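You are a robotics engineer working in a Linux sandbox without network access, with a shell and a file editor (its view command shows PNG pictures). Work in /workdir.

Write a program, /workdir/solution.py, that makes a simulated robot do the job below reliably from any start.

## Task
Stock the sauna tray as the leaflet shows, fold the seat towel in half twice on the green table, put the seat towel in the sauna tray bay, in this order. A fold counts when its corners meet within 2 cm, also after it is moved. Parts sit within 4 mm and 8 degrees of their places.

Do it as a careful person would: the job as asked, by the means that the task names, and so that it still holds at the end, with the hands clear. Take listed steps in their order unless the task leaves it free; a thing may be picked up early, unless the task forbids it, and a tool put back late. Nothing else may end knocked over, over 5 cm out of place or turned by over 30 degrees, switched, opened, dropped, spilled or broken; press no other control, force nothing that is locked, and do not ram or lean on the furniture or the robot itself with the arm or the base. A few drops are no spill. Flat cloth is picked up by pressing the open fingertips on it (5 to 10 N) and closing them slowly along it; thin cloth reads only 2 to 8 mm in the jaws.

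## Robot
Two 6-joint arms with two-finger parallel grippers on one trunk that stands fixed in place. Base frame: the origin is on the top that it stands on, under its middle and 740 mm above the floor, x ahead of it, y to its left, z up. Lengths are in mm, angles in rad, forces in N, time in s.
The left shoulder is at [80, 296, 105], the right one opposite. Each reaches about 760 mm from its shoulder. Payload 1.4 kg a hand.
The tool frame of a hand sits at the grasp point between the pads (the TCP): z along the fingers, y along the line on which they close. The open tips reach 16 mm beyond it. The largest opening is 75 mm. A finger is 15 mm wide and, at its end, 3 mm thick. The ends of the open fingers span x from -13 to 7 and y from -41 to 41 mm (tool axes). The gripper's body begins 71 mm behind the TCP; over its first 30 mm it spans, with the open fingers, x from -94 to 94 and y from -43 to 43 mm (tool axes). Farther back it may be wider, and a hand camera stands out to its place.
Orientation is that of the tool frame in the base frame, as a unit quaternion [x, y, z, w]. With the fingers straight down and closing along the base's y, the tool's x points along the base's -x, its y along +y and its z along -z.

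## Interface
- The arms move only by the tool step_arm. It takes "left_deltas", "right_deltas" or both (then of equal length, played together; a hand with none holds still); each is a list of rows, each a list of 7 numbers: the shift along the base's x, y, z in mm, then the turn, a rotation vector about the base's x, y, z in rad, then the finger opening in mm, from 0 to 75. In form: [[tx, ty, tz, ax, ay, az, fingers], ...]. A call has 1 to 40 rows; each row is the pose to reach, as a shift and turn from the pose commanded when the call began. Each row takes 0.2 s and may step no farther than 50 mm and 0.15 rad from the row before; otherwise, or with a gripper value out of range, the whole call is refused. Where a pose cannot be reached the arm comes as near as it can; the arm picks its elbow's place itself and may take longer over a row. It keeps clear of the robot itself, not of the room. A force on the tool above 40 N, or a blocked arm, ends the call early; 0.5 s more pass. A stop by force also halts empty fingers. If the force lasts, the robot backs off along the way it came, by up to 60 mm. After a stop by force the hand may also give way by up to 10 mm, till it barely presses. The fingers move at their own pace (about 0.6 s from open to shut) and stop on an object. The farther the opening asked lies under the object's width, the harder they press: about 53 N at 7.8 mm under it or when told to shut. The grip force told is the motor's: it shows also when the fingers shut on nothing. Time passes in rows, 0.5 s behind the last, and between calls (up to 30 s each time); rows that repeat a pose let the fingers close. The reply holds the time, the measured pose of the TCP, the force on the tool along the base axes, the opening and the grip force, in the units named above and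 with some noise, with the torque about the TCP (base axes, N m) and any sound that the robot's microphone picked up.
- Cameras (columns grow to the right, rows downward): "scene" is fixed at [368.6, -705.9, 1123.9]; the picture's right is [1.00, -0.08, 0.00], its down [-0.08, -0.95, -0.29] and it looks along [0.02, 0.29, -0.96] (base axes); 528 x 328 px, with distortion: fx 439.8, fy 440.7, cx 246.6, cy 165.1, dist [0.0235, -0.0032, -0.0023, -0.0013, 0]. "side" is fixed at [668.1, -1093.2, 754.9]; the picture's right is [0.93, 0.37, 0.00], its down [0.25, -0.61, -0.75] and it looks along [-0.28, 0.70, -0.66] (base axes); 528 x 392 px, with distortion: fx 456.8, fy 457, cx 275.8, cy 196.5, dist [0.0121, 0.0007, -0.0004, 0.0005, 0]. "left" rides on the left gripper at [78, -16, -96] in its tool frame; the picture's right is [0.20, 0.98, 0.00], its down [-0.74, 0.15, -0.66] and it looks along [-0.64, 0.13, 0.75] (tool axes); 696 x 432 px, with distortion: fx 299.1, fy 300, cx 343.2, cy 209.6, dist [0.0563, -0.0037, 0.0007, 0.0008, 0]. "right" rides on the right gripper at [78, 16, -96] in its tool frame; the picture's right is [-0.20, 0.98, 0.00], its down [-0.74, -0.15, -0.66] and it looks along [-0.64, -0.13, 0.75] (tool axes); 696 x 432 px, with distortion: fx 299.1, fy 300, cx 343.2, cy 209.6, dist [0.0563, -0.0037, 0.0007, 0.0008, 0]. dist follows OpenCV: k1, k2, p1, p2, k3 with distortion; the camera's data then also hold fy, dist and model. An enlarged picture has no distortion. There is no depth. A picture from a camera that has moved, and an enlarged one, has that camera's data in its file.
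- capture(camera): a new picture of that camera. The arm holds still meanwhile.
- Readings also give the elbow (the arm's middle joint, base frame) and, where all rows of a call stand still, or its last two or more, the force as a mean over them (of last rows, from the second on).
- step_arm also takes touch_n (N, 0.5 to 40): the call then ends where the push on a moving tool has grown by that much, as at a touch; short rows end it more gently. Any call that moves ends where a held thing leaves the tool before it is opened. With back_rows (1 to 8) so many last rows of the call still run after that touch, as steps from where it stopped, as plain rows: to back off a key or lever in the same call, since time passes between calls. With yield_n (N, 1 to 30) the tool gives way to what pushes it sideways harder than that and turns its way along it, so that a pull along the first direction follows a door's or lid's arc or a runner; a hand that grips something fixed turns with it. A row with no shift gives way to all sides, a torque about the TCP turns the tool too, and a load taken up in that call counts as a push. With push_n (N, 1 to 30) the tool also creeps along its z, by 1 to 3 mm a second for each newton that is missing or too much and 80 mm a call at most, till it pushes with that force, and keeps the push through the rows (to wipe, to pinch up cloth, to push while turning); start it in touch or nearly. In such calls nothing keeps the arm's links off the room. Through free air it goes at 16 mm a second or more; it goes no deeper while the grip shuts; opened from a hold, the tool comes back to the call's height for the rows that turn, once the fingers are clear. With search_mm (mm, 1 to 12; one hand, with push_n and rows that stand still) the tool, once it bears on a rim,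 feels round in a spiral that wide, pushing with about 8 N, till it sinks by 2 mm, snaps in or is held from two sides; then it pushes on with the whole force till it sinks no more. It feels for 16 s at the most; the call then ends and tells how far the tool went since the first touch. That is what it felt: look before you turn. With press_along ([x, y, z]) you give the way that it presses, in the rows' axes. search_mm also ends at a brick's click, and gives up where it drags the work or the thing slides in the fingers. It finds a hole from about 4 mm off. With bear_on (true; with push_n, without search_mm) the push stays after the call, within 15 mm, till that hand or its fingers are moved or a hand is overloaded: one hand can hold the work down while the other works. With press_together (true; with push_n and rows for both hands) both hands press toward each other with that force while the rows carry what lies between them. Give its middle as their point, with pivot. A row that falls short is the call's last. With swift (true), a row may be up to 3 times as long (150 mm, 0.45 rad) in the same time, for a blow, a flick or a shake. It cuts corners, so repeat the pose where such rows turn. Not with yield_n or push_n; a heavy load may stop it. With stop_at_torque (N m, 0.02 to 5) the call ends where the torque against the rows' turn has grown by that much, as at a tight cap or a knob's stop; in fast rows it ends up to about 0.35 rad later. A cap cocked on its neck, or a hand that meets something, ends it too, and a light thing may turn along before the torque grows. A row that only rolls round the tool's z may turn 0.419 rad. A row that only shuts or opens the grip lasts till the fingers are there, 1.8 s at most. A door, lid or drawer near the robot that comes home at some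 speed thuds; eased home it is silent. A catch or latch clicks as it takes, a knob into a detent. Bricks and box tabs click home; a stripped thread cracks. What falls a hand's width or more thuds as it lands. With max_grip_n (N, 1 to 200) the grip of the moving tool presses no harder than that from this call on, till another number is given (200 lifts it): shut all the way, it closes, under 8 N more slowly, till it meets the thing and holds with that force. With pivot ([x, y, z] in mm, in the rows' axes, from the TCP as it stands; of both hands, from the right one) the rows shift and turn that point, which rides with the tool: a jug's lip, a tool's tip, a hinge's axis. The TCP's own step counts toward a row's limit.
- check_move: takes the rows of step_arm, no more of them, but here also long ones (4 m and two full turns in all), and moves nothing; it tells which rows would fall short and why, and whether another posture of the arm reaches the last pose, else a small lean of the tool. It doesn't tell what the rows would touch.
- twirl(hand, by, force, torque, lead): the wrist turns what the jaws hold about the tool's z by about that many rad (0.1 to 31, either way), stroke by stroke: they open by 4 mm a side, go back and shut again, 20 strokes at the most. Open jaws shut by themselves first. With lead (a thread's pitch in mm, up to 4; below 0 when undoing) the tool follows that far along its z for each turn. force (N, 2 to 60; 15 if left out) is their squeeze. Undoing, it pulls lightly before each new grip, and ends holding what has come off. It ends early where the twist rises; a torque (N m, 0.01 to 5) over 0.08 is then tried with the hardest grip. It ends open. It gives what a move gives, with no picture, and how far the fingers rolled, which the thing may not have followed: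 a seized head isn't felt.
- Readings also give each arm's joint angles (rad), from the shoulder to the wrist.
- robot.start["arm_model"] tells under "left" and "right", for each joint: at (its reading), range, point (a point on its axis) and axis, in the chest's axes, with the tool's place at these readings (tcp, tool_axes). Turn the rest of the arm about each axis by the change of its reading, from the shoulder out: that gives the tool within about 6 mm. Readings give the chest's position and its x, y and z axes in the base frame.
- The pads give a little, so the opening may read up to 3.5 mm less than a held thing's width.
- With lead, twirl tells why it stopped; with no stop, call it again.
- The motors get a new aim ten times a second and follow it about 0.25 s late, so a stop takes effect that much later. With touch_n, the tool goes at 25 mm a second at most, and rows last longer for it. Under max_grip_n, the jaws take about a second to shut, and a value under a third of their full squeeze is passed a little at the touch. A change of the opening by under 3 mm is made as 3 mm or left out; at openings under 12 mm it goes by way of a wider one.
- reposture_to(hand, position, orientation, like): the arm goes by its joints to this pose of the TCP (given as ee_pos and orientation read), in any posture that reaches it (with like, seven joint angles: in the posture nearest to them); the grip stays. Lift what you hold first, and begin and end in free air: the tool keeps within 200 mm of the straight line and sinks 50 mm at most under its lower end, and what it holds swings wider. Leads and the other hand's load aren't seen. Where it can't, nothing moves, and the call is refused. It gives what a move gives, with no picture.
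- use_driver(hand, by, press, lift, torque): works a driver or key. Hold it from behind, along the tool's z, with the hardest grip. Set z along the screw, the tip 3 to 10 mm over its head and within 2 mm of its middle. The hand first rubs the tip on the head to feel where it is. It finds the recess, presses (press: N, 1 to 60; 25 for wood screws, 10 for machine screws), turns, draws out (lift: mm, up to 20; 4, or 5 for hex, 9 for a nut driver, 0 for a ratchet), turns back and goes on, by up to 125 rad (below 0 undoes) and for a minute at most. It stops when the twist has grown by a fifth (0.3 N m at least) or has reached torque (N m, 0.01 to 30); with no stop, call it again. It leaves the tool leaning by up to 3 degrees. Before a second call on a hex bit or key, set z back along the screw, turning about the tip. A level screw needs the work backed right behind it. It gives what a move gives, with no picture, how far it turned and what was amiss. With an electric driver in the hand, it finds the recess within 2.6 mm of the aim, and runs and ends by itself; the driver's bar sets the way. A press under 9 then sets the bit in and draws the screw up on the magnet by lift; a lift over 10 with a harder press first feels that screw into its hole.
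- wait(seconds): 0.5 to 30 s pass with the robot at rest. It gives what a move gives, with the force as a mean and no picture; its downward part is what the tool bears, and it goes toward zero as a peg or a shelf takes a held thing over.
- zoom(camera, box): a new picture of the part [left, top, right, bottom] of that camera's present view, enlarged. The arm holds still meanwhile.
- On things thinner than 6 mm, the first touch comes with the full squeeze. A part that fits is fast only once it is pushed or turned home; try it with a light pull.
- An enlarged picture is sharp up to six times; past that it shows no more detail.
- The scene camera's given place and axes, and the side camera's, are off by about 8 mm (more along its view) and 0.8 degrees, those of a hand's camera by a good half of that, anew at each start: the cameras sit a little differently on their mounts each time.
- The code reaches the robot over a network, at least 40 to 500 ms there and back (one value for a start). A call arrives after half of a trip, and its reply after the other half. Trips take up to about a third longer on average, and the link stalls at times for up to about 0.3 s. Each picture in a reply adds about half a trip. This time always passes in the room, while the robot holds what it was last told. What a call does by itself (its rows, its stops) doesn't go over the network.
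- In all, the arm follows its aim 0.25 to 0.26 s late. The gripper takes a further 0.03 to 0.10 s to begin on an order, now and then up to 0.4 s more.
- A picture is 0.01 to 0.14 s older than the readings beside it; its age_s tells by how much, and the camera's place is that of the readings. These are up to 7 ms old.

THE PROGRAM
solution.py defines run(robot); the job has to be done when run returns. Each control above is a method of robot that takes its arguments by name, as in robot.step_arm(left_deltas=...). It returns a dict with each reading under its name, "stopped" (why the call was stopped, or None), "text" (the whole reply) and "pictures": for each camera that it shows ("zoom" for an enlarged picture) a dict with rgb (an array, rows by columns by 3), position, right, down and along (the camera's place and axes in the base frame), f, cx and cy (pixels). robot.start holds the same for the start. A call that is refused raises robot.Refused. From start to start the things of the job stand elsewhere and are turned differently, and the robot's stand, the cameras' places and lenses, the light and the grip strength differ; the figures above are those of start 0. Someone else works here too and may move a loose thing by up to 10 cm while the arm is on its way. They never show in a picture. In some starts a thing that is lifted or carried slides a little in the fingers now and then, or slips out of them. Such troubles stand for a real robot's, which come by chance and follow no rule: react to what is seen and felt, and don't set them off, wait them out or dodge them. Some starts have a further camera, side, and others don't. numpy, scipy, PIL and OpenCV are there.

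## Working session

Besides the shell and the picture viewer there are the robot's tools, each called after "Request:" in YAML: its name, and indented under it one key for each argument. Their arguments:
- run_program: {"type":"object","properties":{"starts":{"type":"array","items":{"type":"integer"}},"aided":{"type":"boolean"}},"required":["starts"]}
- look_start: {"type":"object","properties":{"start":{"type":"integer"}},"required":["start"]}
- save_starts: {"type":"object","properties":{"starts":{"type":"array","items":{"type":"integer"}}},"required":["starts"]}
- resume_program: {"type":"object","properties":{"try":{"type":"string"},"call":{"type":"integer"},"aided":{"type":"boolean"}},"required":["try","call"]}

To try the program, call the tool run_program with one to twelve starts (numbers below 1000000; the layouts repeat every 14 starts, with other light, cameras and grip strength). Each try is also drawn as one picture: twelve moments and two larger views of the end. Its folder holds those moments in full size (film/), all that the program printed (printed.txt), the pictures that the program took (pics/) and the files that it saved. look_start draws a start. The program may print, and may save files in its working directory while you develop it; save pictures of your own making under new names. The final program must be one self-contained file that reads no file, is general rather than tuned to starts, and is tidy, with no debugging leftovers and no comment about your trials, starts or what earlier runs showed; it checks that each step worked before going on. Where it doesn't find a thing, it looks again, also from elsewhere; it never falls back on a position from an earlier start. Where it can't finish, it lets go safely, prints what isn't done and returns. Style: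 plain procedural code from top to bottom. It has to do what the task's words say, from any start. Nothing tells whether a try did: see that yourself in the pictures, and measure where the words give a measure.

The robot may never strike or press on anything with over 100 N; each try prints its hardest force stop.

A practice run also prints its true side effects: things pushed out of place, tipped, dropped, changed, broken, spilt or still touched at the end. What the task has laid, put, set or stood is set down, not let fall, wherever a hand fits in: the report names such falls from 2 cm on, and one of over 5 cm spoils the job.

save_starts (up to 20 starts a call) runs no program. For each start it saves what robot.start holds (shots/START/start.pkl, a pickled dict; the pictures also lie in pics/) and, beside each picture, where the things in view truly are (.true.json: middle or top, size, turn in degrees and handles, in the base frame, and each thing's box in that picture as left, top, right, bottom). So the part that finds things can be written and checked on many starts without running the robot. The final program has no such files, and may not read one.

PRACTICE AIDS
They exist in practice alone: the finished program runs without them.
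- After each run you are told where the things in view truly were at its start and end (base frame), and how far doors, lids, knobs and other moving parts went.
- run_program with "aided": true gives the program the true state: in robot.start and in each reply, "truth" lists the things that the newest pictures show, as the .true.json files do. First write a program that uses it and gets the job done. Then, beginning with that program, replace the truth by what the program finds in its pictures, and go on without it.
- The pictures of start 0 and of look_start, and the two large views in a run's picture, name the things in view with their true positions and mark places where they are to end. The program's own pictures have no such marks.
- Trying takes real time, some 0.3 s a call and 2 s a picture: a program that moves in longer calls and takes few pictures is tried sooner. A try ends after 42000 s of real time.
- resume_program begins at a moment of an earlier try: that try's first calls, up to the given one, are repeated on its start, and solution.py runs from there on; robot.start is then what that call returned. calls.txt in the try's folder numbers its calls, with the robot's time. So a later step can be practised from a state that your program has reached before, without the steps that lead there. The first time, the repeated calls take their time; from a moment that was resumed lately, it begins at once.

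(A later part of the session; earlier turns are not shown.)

View /workdir/tmp/m.png

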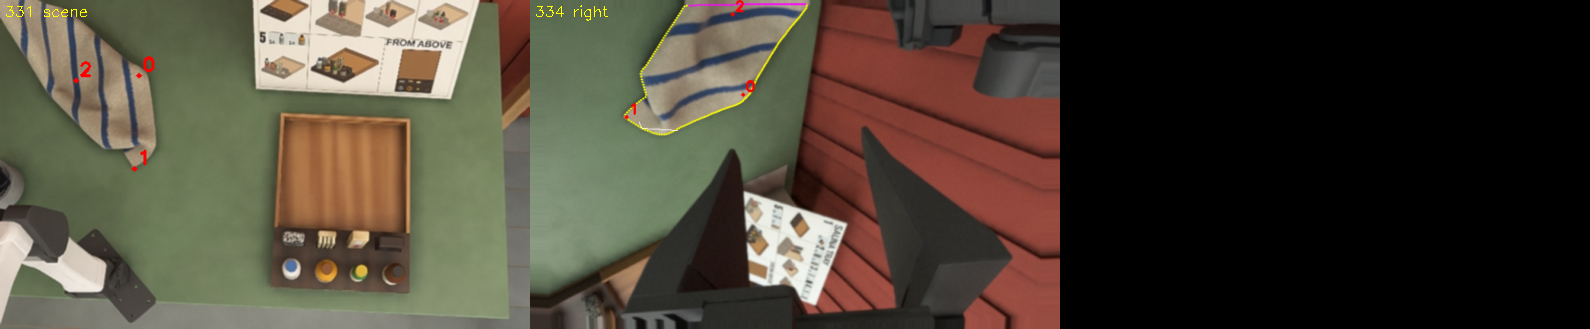

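```bash
cd /workdir && wc -l dev/src/*.py && cat dev/src/90_cloth.py dev/src/99_run.py dev/x3.py dev/hooks.py
```

```text
  125 dev/src/10_geometry.py
   28 dev/src/15_body.py
  137 dev/src/20_things.py
  209 dev/src/30_vision.py
  149 dev/src/40_arms.py
  148 dev/src/50_planning.py
  348 dev/src/60_survey.py
  171 dev/src/70_grasps.py
  352 dev/src/80_stocking.py
  244 dev/src/90_cloth.py
   18 dev/src/99_run.py
 1929 total


# ---------------------------------------------------------------- seeing the towel

TOWEL_SIDE, TOWEL_THICKNESS = 340.0, 4.0


def towel_outline(job, hand):
    """The towel's outline as the hand's camera sees it: rows of x, y, z and whether it is a true edge, 2 mm apart."""
    view = look(job, hand)
    note_room(job, view)
    view.scale = view.lens[0, 0] / view.pose[2, 3]
    mask, table = towel_mask(job, view)
    pixels = max(cv2.findContours(mask, cv2.RETR_EXTERNAL, cv2.CHAIN_APPROX_NONE)[0], key=len)[:, 0]
    true_edge = cv2.dilate(table, np.ones((7, 7)))[pixels[:, 1], pixels[:, 0]] * (pixels.min(1) > 2) * (pixels < view.size - 3).all(1)
    rows = np.c_[unproject(view, cv2.blur(np.float32(pixels), (1, 5)), TOWEL_THICKNESS / 2), true_edge]
    along = np.r_[0, np.cumsum(np.minimum(norm(np.diff(rows[:, :2], axis=0), axis=1), 20))]
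    return np.stack([np.interp(np.arange(0, along[-1], 2), along, column) for column in rows.T], 1)


def corner_at(edge, index):
    """The corner near a point of the outline: its place, its two edges' directions, and how far each runs straight."""
    lines, runs = [], []
    for way in (-1, 1):
        rows = edge[(index + way * np.arange(6, 110)) % len(edge)]
        dx, dy, x, y = cv2.fitLine(np.float32(rows[:20, :2]), cv2.DIST_HUBER, 0, 0.01, 0.01)[:, 0]
        start, direction = np.array([x, y, rows[0, 2]]), np.array([dx, dy, 0]) * np.sign((rows[19] - rows[0])[:2] @ [dx, dy])
        off = norm(np.cross(rows[:, :3] - start, direction), axis=1)
        lines.append((start, direction))
        runs.append(12 + 2 * np.cumprod((off < 3 + 0.2 * np.arange(len(rows))) & (rows[:, 3] > 0.5)).sum())
    (a, along_a), (b, along_b) = lines
    point = a + along_a * np.linalg.lstsq(np.c_[along_a, -along_b], b - a, rcond=None)[0][0]
    inward = unit(edge[(index + np.r_[-25:26]) % len(edge), :3].mean(0) - edge[index, :3])
    square = abs(along_a @ along_b) < 0.35 and norm(point - edge[index, :3]) < 12 and min(runs) > 35
    return SimpleNamespace(point=point if square else edge[index, :3], square=square, runs=np.array(runs), index=index,
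                           edges=np.array([along_a, along_b]), inward=unit(along_a + along_b) if square else inward)


def farthest(edge, direction):
    """The corner that sticks out most in a direction."""
    return corner_at(edge, np.where(edge[:, 3] > 0.5, edge[:, :3] @ direction, -np.inf).argmax())


# ---------------------------------------------------------------- handling cloth

TIP_LENGTH, PINCH_OPENING, PINCH_FORCE = 16.0, 44.0, 7
RADIAL = np.nan


def within_reach(job, hand, poses, leans=np.arange(0, 1.8, 0.02)):
    """Joint readings for the poses, each tipped outward as far as it takes to reach it."""
    places = poses[..., None, :3, 3]
    outward = shift(*np.moveaxis(places, -1, 0)) @ turn(2, heading(places - arm_foot(hand)))
    q = joints_for(job, hand, outward @ turn(1, -leans) @ inv(outward) @ poses[..., None, :, :])
    first = np.minimum(joint_room(q), 0.08).argmax(-1)
    return np.take_along_axis(q, first[..., None, None], -2)[..., 0, :]


def stop_pose(hand, frame, stop):
    """The upright tool pose for a stop: a point in the frame and the hand's heading there, or RADIAL."""
    point = apply(frame, np.array([stop[:3]], float))[..., 0, :]
    return tool_at(point, heading(point - arm_foot(hand)) if np.isnan(stop[3]) else heading(frame[..., :3, 0]) + stop[3], 0)


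def mirrored(hand, stops):
    """Stops that are given for the left hand, for either hand."""
    return np.array(stops, float) * [1, -SIDE[hand], 1, -SIDE[hand]]


def overlook(job, hand, points):
    """Take a hand's camera to where it sees as many of the points as it can, from as steeply above as it can."""
    postures = viewpoints(job, hand, points.mean(0), 220, 480, True)
    cameras = true_links(job, hand, postures)[3] @ mount(job, hand)
    x, y, z = np.moveaxis(apply(inv(cameras), points), -1, 0)
    free = np.minimum.reduce([1.05 * z - abs(x), y + 0.66 * z, 0.8 * np.maximum(abs(x) - 0.3 * z, 0) - 0.1 * z - y])
    slope = unit(cameras[:, None, :3, 3] - points)[..., 2]
    score = np.minimum(free / 50, 0.2).mean(1) + slope.mean(1) - 0.04 * abs(postures - joints_now(job, hand)).sum(1)
    travel(job, hand, postures[(score + job.rng.uniform(0, 0.04, len(score))).argmax()])


def prepare_desk(job):
    """Look round the table in front of the robot, learn the left arm's errors, and choose where to work."""
    overlook(job, "right", places_round((300, 120), 150, 150))
    note_room(job, look(job, "right"))
    calibrate_left(job, np.array([330, -150, 0]))
    job.wall_foot = job.wall_foot[::4]
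    overlook(job, "left", places_round((300, 120), 150, 150))
    note_room(job, look(job, "left"))
    job.heap, job.towel = inv(job.towel.inverse)[:3, 3] * [1, 1, 0], None
    find_desk(job)


def find_desk(job):
    """The frame on the table in which the hands have the most room for the towel; x points away from the robot."""
    stops = [(15, 155, 16, -np.pi / 2), (40, 155, 365, -np.pi / 2), (230, 155, 100, -np.pi / 2), (270, 155, 45, RADIAL), (90, 265, 45, RADIAL)]
    x, y, yaw = grid(np.arange(120, 261, 10), np.arange(-80, 81, 10), np.arange(-0.3, 0.31, 0.1)).T
    frames = shift(x, y, 0) @ turn(2, yaw)
    room = [own_clearance(job, hand, within_reach(job, hand, stop_pose(hand, frames, stop), np.arange(0, 1.5, 0.1)), 50, solids_but(job))[0]
            for hand in SIDE for stop in mirrored(hand, stops)]
    job.desk = frames[(np.min(room, 0) - 40 * abs(yaw)).argmax()]


def holds_cloth(job, hand):
    return 1.0 < gap(job, hand) < 35 and job.arms[hand].opening == 0


def sweep(job, ways, frame=None, step=22, **options):
    """Take the cloth along straight lines through each hand's stops."""
    paths = {}
    for hand, stops in ways.items():
        corners = [tool_now(job, hand)] + [stop_pose(hand, job.desk if frame is None else frame, stop) for stop in stops]
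        paths[hand] = within_reach(job, hand, np.vstack([blend(a, b, 12) for a, b in zip(corners, corners[1:])]))
        room = own_clearance(job, hand, paths[hand], 10, solids_but(job, "towel"))[0]
        if room.min() < min(room[0], 0) - 3:
            raise Trouble(f"no room for the {hand} arm to move the towel")
    stopped = play(job, paced(paths, step), **options)
    if not all(holds_cloth(job, hand) for hand in ways):
        raise Trouble("the towel slipped out of the fingers")
    if stopped and not options:
        raise Trouble(f"the arm {stopped.split(';')[0]}")


def pinch_pose(job, hand, spot, inward, freedom=0.0):
    """The roomiest pose in which the shut fingertips stand on a spot, closing about along the direction inward."""
    side, off, tilt = grid([-1, 1], np.linspace(-freedom, freedom, 5 if freedom else 1), np.arange(0, 0.61, 0.1)).T
    poses = tool_at(np.tile(spot * [1, 1, 0] + [0, 0, TIP_LENGTH], (len(off), 1)), heading(inward) + side * np.pi / 2 + off, tilt)
    q = joints_for(job, hand, shift(*-inward * PINCH_OPENING / 2) @ shift(0, 0, [[6], [50]]) @ poses)
    room = clearance(job, hand, q, PINCH_OPENING, solids_but(job, "towel")).min(0)
    score = np.where(room > 0, np.minimum(room, 10) - 8 * tilt - 5 * abs(off) - 2 * abs(q[0, :, 5]), -np.inf)
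    if not np.isfinite(score.max()):
        raise Trouble(f"the {hand} hand has no room to pinch the towel")
    return poses[score.argmax()]


def hover(job, hand, pose):
    travel(job, hand, joints_for(job, hand, shift(0, 0, 50) @ pose), PINCH_OPENING)


def pinch(job, hand, pose, inward):
    """Pin the cloth with one fingertip and sweep its edge against that one with the other."""
    openings = np.r_[np.linspace(PINCH_OPENING, 4, 9), 0, 0]
    poses = pose @ shift(0, -np.sign(inward @ pose[:3, 1]) * np.maximum(openings - 6, 0) / 2, 0)
    follow(job, {hand: straight(job, hand, shift(0, 0, 30) @ poses[0], shift(0, 0, 14) @ poses[0])}, 10)
    settle(job, hand, shift(0, 0, 14) @ poses[0], 1.5, 2)
    press = {"push_n": PINCH_FORCE, "press_along": [0, 0, -1]}
    set_fingers(job, hand, [PINCH_OPENING] * 6, **press)
    play(job, {hand: reachable(job, hand, poses @ inv(poses[0]) @ tool_now(job, hand))}, {hand: openings}, max_grip_n=200, **press)
    if not holds_cloth(job, hand):
        raise Trouble("the fingers missed the towel")


def release(job, hand):
    """Lower the cloth to the table, open the fingers and lift them off."""
    tool = tool_now(job, hand)
    sweep(job, {hand: [(*tool[:2, 3], min(tool[2, 3], 32), heading(tool[:3, 1]) - np.pi / 2)]}, np.eye(4), 14)
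    set_fingers(job, hand, [20, 35, PINCH_OPENING])
    follow(job, {hand: within_reach(job, hand, blend(tool_now(job, hand), shift(0, 0, 75) @ tool_now(job, hand), 6))}, 15)


# ---------------------------------------------------------------- spreading the towel

def on_desk(job, xs, ys):
    return apply(job.desk, grid(xs, ys, [0]))


def desk_place(job, hand):
    return (inv(job.desk) @ tool_now(job, hand))[:3, 3]


def survey_towel(job, hand, points):
    overlook(job, hand, points)
    return towel_outline(job, hand)


def take_tip(job, hand, tip, depth=24):
    """Pinch the towel by a tip of its outline, after a closer look."""
    hover(job, hand, pinch_pose(job, hand, tip.point + depth * tip.inward, tip.inward, 0.8))
    edge = towel_outline(job, hand)
    edge[:, 3] *= norm(edge[:, :3] - tip.point, axis=1) < 70
    closer = farthest(edge, -tip.inward)
    tip = closer if closer.square or not tip.square else tip
    pinch(job, hand, pinch_pose(job, hand, tip.point + depth * tip.inward, tip.inward, 0.8), tip.inward)


def take_heap(job):
    """Pinch the lying towel by its best tip. Gives the hand that holds it."""
    park(job, "left")
    edge = survey_towel(job, "right", places_round(job.heap, 110, 110))
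    tips = [farthest(edge, direction) for direction in rings([(1, 0)], 12)]
    for tip in sorted(tips, key=lambda tip: tip.edges[0] @ -tip.edges[1] - tip.square - 0.02 * min(*tip.runs, 40)):
        for hand in sorted(SIDE, key=lambda hand: norm(tip.point - arm_foot(hand))):
            try:
                pinch_pose(job, hand, tip.point + 24 * tip.inward, tip.inward, 0.8)
            except Trouble:
                continue
            park(job, OTHER[hand])
            take_tip(job, hand, tip)
            return hand
    raise Trouble("the towel lies out of reach")


def trail(job, hand):
    """Let the towel hang from one hand, then draw it along so that its lowest tip trails on the table."""
    here = desk_place(job, hand)
    sweep(job, {hand: [(*here[:2], 60, RADIAL)]})
    park(job, OTHER[hand])
    top, *way = mirrored(hand, [(120, -180, 490, RADIAL), (115, -20, 370, RADIAL), (105, 150, 300, RADIAL), (90, 280, 270, RADIAL),
                                (90, 280, 200, RADIAL)])
    sweep(job, {hand: [(*(here[:2] + top[:2]) / 2, 380, RADIAL), top]}, step=30)
    sweep(job, {hand: way})


def take_flank(job, hand):
    """Pinch the trailing towel at its side, well off the line from the other hand to its tip."""
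    held = tool_now(job, OTHER[hand])[:3, 3] * [1, 1, 0]
    edge = survey_towel(job, hand, on_desk(job, [20, 110, 200], SIDE[hand] * np.array([-70, 20, 110])))
    tip = farthest(edge, SIDE[OTHER[hand]] * job.desk[:3, 1])
    back = unit(held - tip.point)
    along, aside = (edge[:, :3] - tip.point) @ back, np.cross(back, edge[:, :3] - tip.point)[:, 2]
    best = np.where((edge[:, 3] > 0.5) & (along < 130), abs(aside), 0).argmax()
    inward = unit(np.cross([0, 0, 1], edge[best - 8, :3] - edge[(best + 8) % len(edge), :3]))
    inward *= -np.sign(np.cross(back, inward)[2] * aside[best])
    pose = pinch_pose(job, hand, edge[best, :3] + 22 * inward, inward, 0.8)
    hover(job, hand, pose)
    pinch(job, hand, pose, inward)


def both_hands(stops):
    return {hand: mirrored(hand, stops) for hand in SIDE}


def stretch(job, height):
    """Lift the towel with both hands and part them till it is taut. Gives half their distance, with some slack."""
    sweep(job, {hand: [(*desk_place(job, hand)[:2], max(desk_place(job, hand)[2], 70), RADIAL)] for hand in SIDE})
    sweep(job, both_hands([(60, 125, height, -np.pi / 3)]), step=30)
    sweep(job, both_hands([(60, 215, height, -np.pi / 3)]), step=5, touch_n=7)
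    half = norm(desk_place(job, "left") - desk_place(job, "right")) / 2 - 10
    sweep(job, both_hands([(40, half, height, -np.pi / 3)]))
    return half


def lay_out(job, half, height):
    """Draw the stretched towel away from the robot so that its lower part lies on the table."""
    sweep(job, both_hands([(130, half, height - 110, -np.pi / 3), (280, half, height - 200, -np.pi / 3)]))


# ---------------------------------------------------------------- the job

def prepare(job):
    """Clear the scene camera's view, find everything, and learn the right arm's errors."""
    if tool_now(job, "right")[1, 3] > -450:
        rise(job, "right")
    follow(job, {"right": np.array([joints_now(job, "right"), PARKED["right"]])})
    survey(job)
    shift_world(job, calibrate(job) @ inv(job.tray))


def run(robot):
    job = begin(robot)
    prepare(job)
    for name in PARTS:
        stock(job, name)


def _main(robot):
    job=_resume(robot,'027_start2',321); hand='left'; other=OTHER[hand]
    trail(job,hand); _peek(job)
    take_flank(job,other); look(job,other)
    half=stretch(job,330); _log('half',half); _peek(job)
    lay_out(job,half,330); _peek(job)
    release(job,other)
    edge=survey_towel(job,other,on_desk(job,[-20,60,140],[-100,0,100]))
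    tip=farthest(edge,-job.desk[:3,0])
    _snap('end')(job)


# ================= dev hooks
import pickle as _pk, time as _tm, traceback as _tb, functools as _ft
_NAMES={'pumice stone':'pumice stone','nail brush':'nail brush','soap':'tar soap bar','sand timer':'sauna sand timer','tar bottle':'tar shampoo bottle','birch bottle':'birch scent bottle','honey bottle':'sauna honey bottle','lotion bottle':'lotion bottle'}
_D=SimpleNamespace(calls=[],events=[],truth={},fresh={},job=None,t=0,lines=[],states={})
def _f(x,n=1): return ' '.join(('%%.%df'%n)%v for v in np.ravel(x))
def _log(*a):
    s='%d t%.0f '%(len(_D.calls),_D.t)+' '.join(map(str,a)); _D.lines.append(s)
class _Robot:
    def __init__(s,robot): s.robot=robot; s.start=robot.start; s.Refused=robot.Refused
    def __getattr__(s,name):
        def call(**kw):
            r=getattr(s.robot,name)(**kw)
            keep={k:v for k,v in r.items() if k!='pictures'}
            keep['pictures']={c:{k:v for k,v in p.items() if k!='rgb'} for c,p in (r.get('pictures') or {}).items()}
            _D.calls.append((name,kw,keep)); _D.t=r.get('t',_D.t)
            if r.get('truth') is not None and r.get('pictures'):
                _D.fresh={t['name']:t for t in r['truth']}; _D.truth.update(_D.fresh)
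            if name=='step_arm':
                opts={k:v for k,v in kw.items() if 'deltas' not in k and k!='press_along'}
                for h in SIDE:
                    if h+'_deltas' in kw:
                        _log('  step',h[0],len(kw[h+'_deltas']),'d',_f(kw[h+'_deltas'][-1][:3]),'at',_f(r[h+'_ee_pos'],0),'F',_f(r[h+'_force'],0),'gap',r[h+'_finger_gap'],r[h+'_grasp_force'],opts or '',(r['stopped'] or '')[:90])
            return r
        return call
def _name(thing): return 'tray' if thing is TRAY else 'leaflet' if thing is LEAFLET else [n for n,p in PARTS.items() if p is thing][0]
def _wrap(name,after=None,before=None):
    f=globals()[name]
    def g(*a,**k):
        if before: before(*a,**k)
        r=f(*a,**k)
        if after: after(r,*a,**k)
        return r
    globals()[name]=g
def _after_look(v,job,camera,points=None): v.call=len(_D.calls); v.camera=camera; _D.events.append(('look',v.call,camera,v.pose.copy(),v.scale,np.packbits(v.hidden)))
def _after_locate(r,view,thing,expected,doubt):
    n=_name(thing); t=_D.fresh.get(_NAMES.get(n,'sauna tray' if n=='tray' else '')); err=''
    if t: err='err '+_f(middle_of(thing,r.pose)-t['centre'])
    d=to_vector(inv(expected)@r.pose)
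    _D.events.append(('locate',view.call,n,expected,doubt,r,np.packbits(view.hidden),view.floor))
    _log('  locate',view.call,view.camera,n,'col %.2f share %.2f'%(r.colour,r.share),'moved',_f(d[:3]),'|',_f(np.degrees(d[3:])),err)
_wrap('look',_after_look); _wrap('locate',_after_locate)
_wrap('fit_edges',lambda r,view,thing,*a: setattr(_D,'share',r[2]))
def _after_fit(r,job,hand,s,spread): _log(' fit','share %.2f'%_D.share,hand,r[1],len(s),_f(np.degrees(job.arms[hand].errors[:6])),'|',_f(job.arms[hand].errors[6:12]),'tray',_f(r[0][:2,3]))
_wrap('fit_arm',_after_fit)
def _after_plan(p,job,name):
    G=p.grasp; _log('PLAN',p.name,'pocket' if p.pocket else 'relay','%.0f t%d h%d w%d'%(p.score,np.degrees(np.arctan2(-G[2,0],-G[2,2])),G[2,3],p.width))
_wrap('plan_step',_after_plan)
def _after_tray(r,job):
    _D.events.append(('tray',len(_D.calls),r)); name=job.load and job.load.name
    if name: _log(' tray',_f((r-job.tray)[:3,3]),'foot',_f((inv(r@shift(*PARTS[name].pocket,30))@load_pose(job))[:3,3]),'tilt',_f(np.degrees(to_vector(inv(r)@load_pose(job))[3:])))
_wrap('see_tray',_after_tray)
def _before_held(job,*a,**k): _D.held=job.load.held.copy()
def _after_held(view,job,*a,**k):
    view=SimpleNamespace(call=len(_D.calls))
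    name=job.load.name; pose=load_pose(job); t=_D.fresh.get(_NAMES[name]); d=to_vector(job.load.held@inv(_D.held))
    _D.events.append(('locate',view.call,name,tool_now(job,'right')@_D.held,None,SimpleNamespace(pose=pose)))
    _log('  held',view.call,name,'moved',_f(d[:3]),'|',_f(np.degrees(d[3:])),'err',_f(middle_of(PARTS[name],pose)-t['centre']) if t else '')
_wrap('see_load',_after_held,_before_held)
_D.tip=None
def _before_tip(job,seat,side): _D.tip=job.tray@seat; _D.trace=[]; _D.held0=job.load.held.copy()
def _after_tip(r,job,seat,side):
    _log('TIP',job.load.name,_f(side[:2]),'depth %.1f'%r,'dz %.1f'%((load_pose(job)-tool_now(job,'right')@_D.held0)[2,3]),'|'.join(_D.trace[-4:])); _D.tip=None
_wrap('tip_in',_after_tip,_before_tip)
def _after_play(r,job,*a,**k):
    if _D.tip is not None and job.load: _D.trace.append(_f((inv(_D.tip)@load_pose(job))[:3,3]*[1,1,-1]+[0,0,25],0)+' F%.0f'%job.reading['right_force'][2]+('*' if r else ''))
_wrap('play',_after_play)
_wrap('seat_merits',lambda r,job,view,name:_log('seated',name,_f(r,2)))
_print=print
def print(*a): _log('SAY',*a); _print(*a)
def _snap(label):
    def f(job,*a,**k):
        _log(label.upper(),*[x for x in a if isinstance(x,str)])
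        _D.states[len(_D.calls),label]=_pk.dumps({k:v for k,v in vars(job).items() if k not in('robot','cameras','reading')})
    return f
for _n in ('survey','calibrate','stock','look_over','take','set_down','insert','let_go','find_parts','recover'): _wrap(_n,before=_snap(_n))
_wrap('match_arms',lambda r,job,s:_log('match',r,_f(np.degrees(job.arms['left'].errors[:6])),'|',_f(job.arms['left'].errors[6:12])))
def _towel():
    t=_D.fresh.get('seat towel')
    return 'TRUE '+' | '.join(_f(c,0) for c in t['own_corners'])+' open %s'%t.get('lies_open') if t and 'own_corners' in t else ''
def _after_outline(edge,job,hand,*a):
    _D.events.append(('outline',len(_D.calls),edge)); _log(' outline',hand,len(edge),_towel())
_wrap('towel_outline',_after_outline)
def _after_corner(c,edge,*a):
    _D.events.append(('corner',len(_D.calls),c)); t=_D.fresh.get('seat towel'); err=''
    if t and 'own_corners' in t:
        d=c.point-np.array(t['own_corners']); i=norm(d,axis=1).argmin(); err='true#%d err %s'%(i,_f(d[i]))
    _log(' corner',_f(c.point[:2],0),'square' if c.square else 'BLUNT','%.0f'%np.degrees(np.arccos(c.edges[0]@c.edges[1])),'runs',c.runs,err)
_wrap('farthest',_after_corner)
def _peek(job,label='',at=(290,-20,0),size=330):
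    look(job,'scene',grid([at[0]-size,at[0]+size],[at[1]-size,at[1]+size],[0])); _log('PEEK',label,_towel())
for _n in ('trail','pinch','release','take_tip','find_desk','take_flank','stretch','lay_out'): _wrap(_n,before=_snap(_n))
_wrap('begin',lambda job,robot: setattr(_D,'job',job))
def _resume(robot,folder,n):
    rec=_pk.load(open('/workdir/runs/'+folder+'/rec.pkl','rb'))
    key=[k for k in rec['states'] if k[0]<=n][-1]
    job=SimpleNamespace(**_pk.loads(rec['states'][key])); job.robot=robot; _D.job=job
    _D.calls+=[('old',{},{'pictures':{}})]*n; _D.states[n,'resume']=rec['states'][key]
    job.fixtures.update(trunk=solid(np.eye(4),(110,110,110),55),mast=solid(np.eye(4),(60,60,2000),30))
    job.cameras={c:make_view(robot.capture(camera=c)['pictures'][c]) for c in ('scene','left','right')}
    job.reading=robot.wait(seconds=0.5)
    for h in SIDE: job.arms[h].opening=0 if job.reading[h+'_grasp_force']>10 else min(75,job.reading[h+'_finger_gap'])
    return job
_run=globals().get('_main',run)
def run(robot):
    t0=_tm.process_time()
    try: _run(_Robot(robot))
    except Exception:
        _log('CRASH',' < '.join(l.strip().replace('File "solution.py", line ','') for l in _tb.format_exc().split('\n')[::-1] if l and (', line' in l or l[0]!=' ') and ' in g' not in l)); _print(_tb.format_exc().strip().split('\n')[-1])
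    _log('END cpu %.0f'%(_tm.process_time()-t0),len(_D.job.stocked)); _print(_D.lines[-1])
    open('log.txt','w').write('\n'.join(_D.lines)+'\n')
    _pk.dump({'start':{k:v for k,v in robot.start.items() if k!='pictures'},'calls':_D.calls,'events':_D.events,'states':_D.states},open('rec.pkl','wb'))
```

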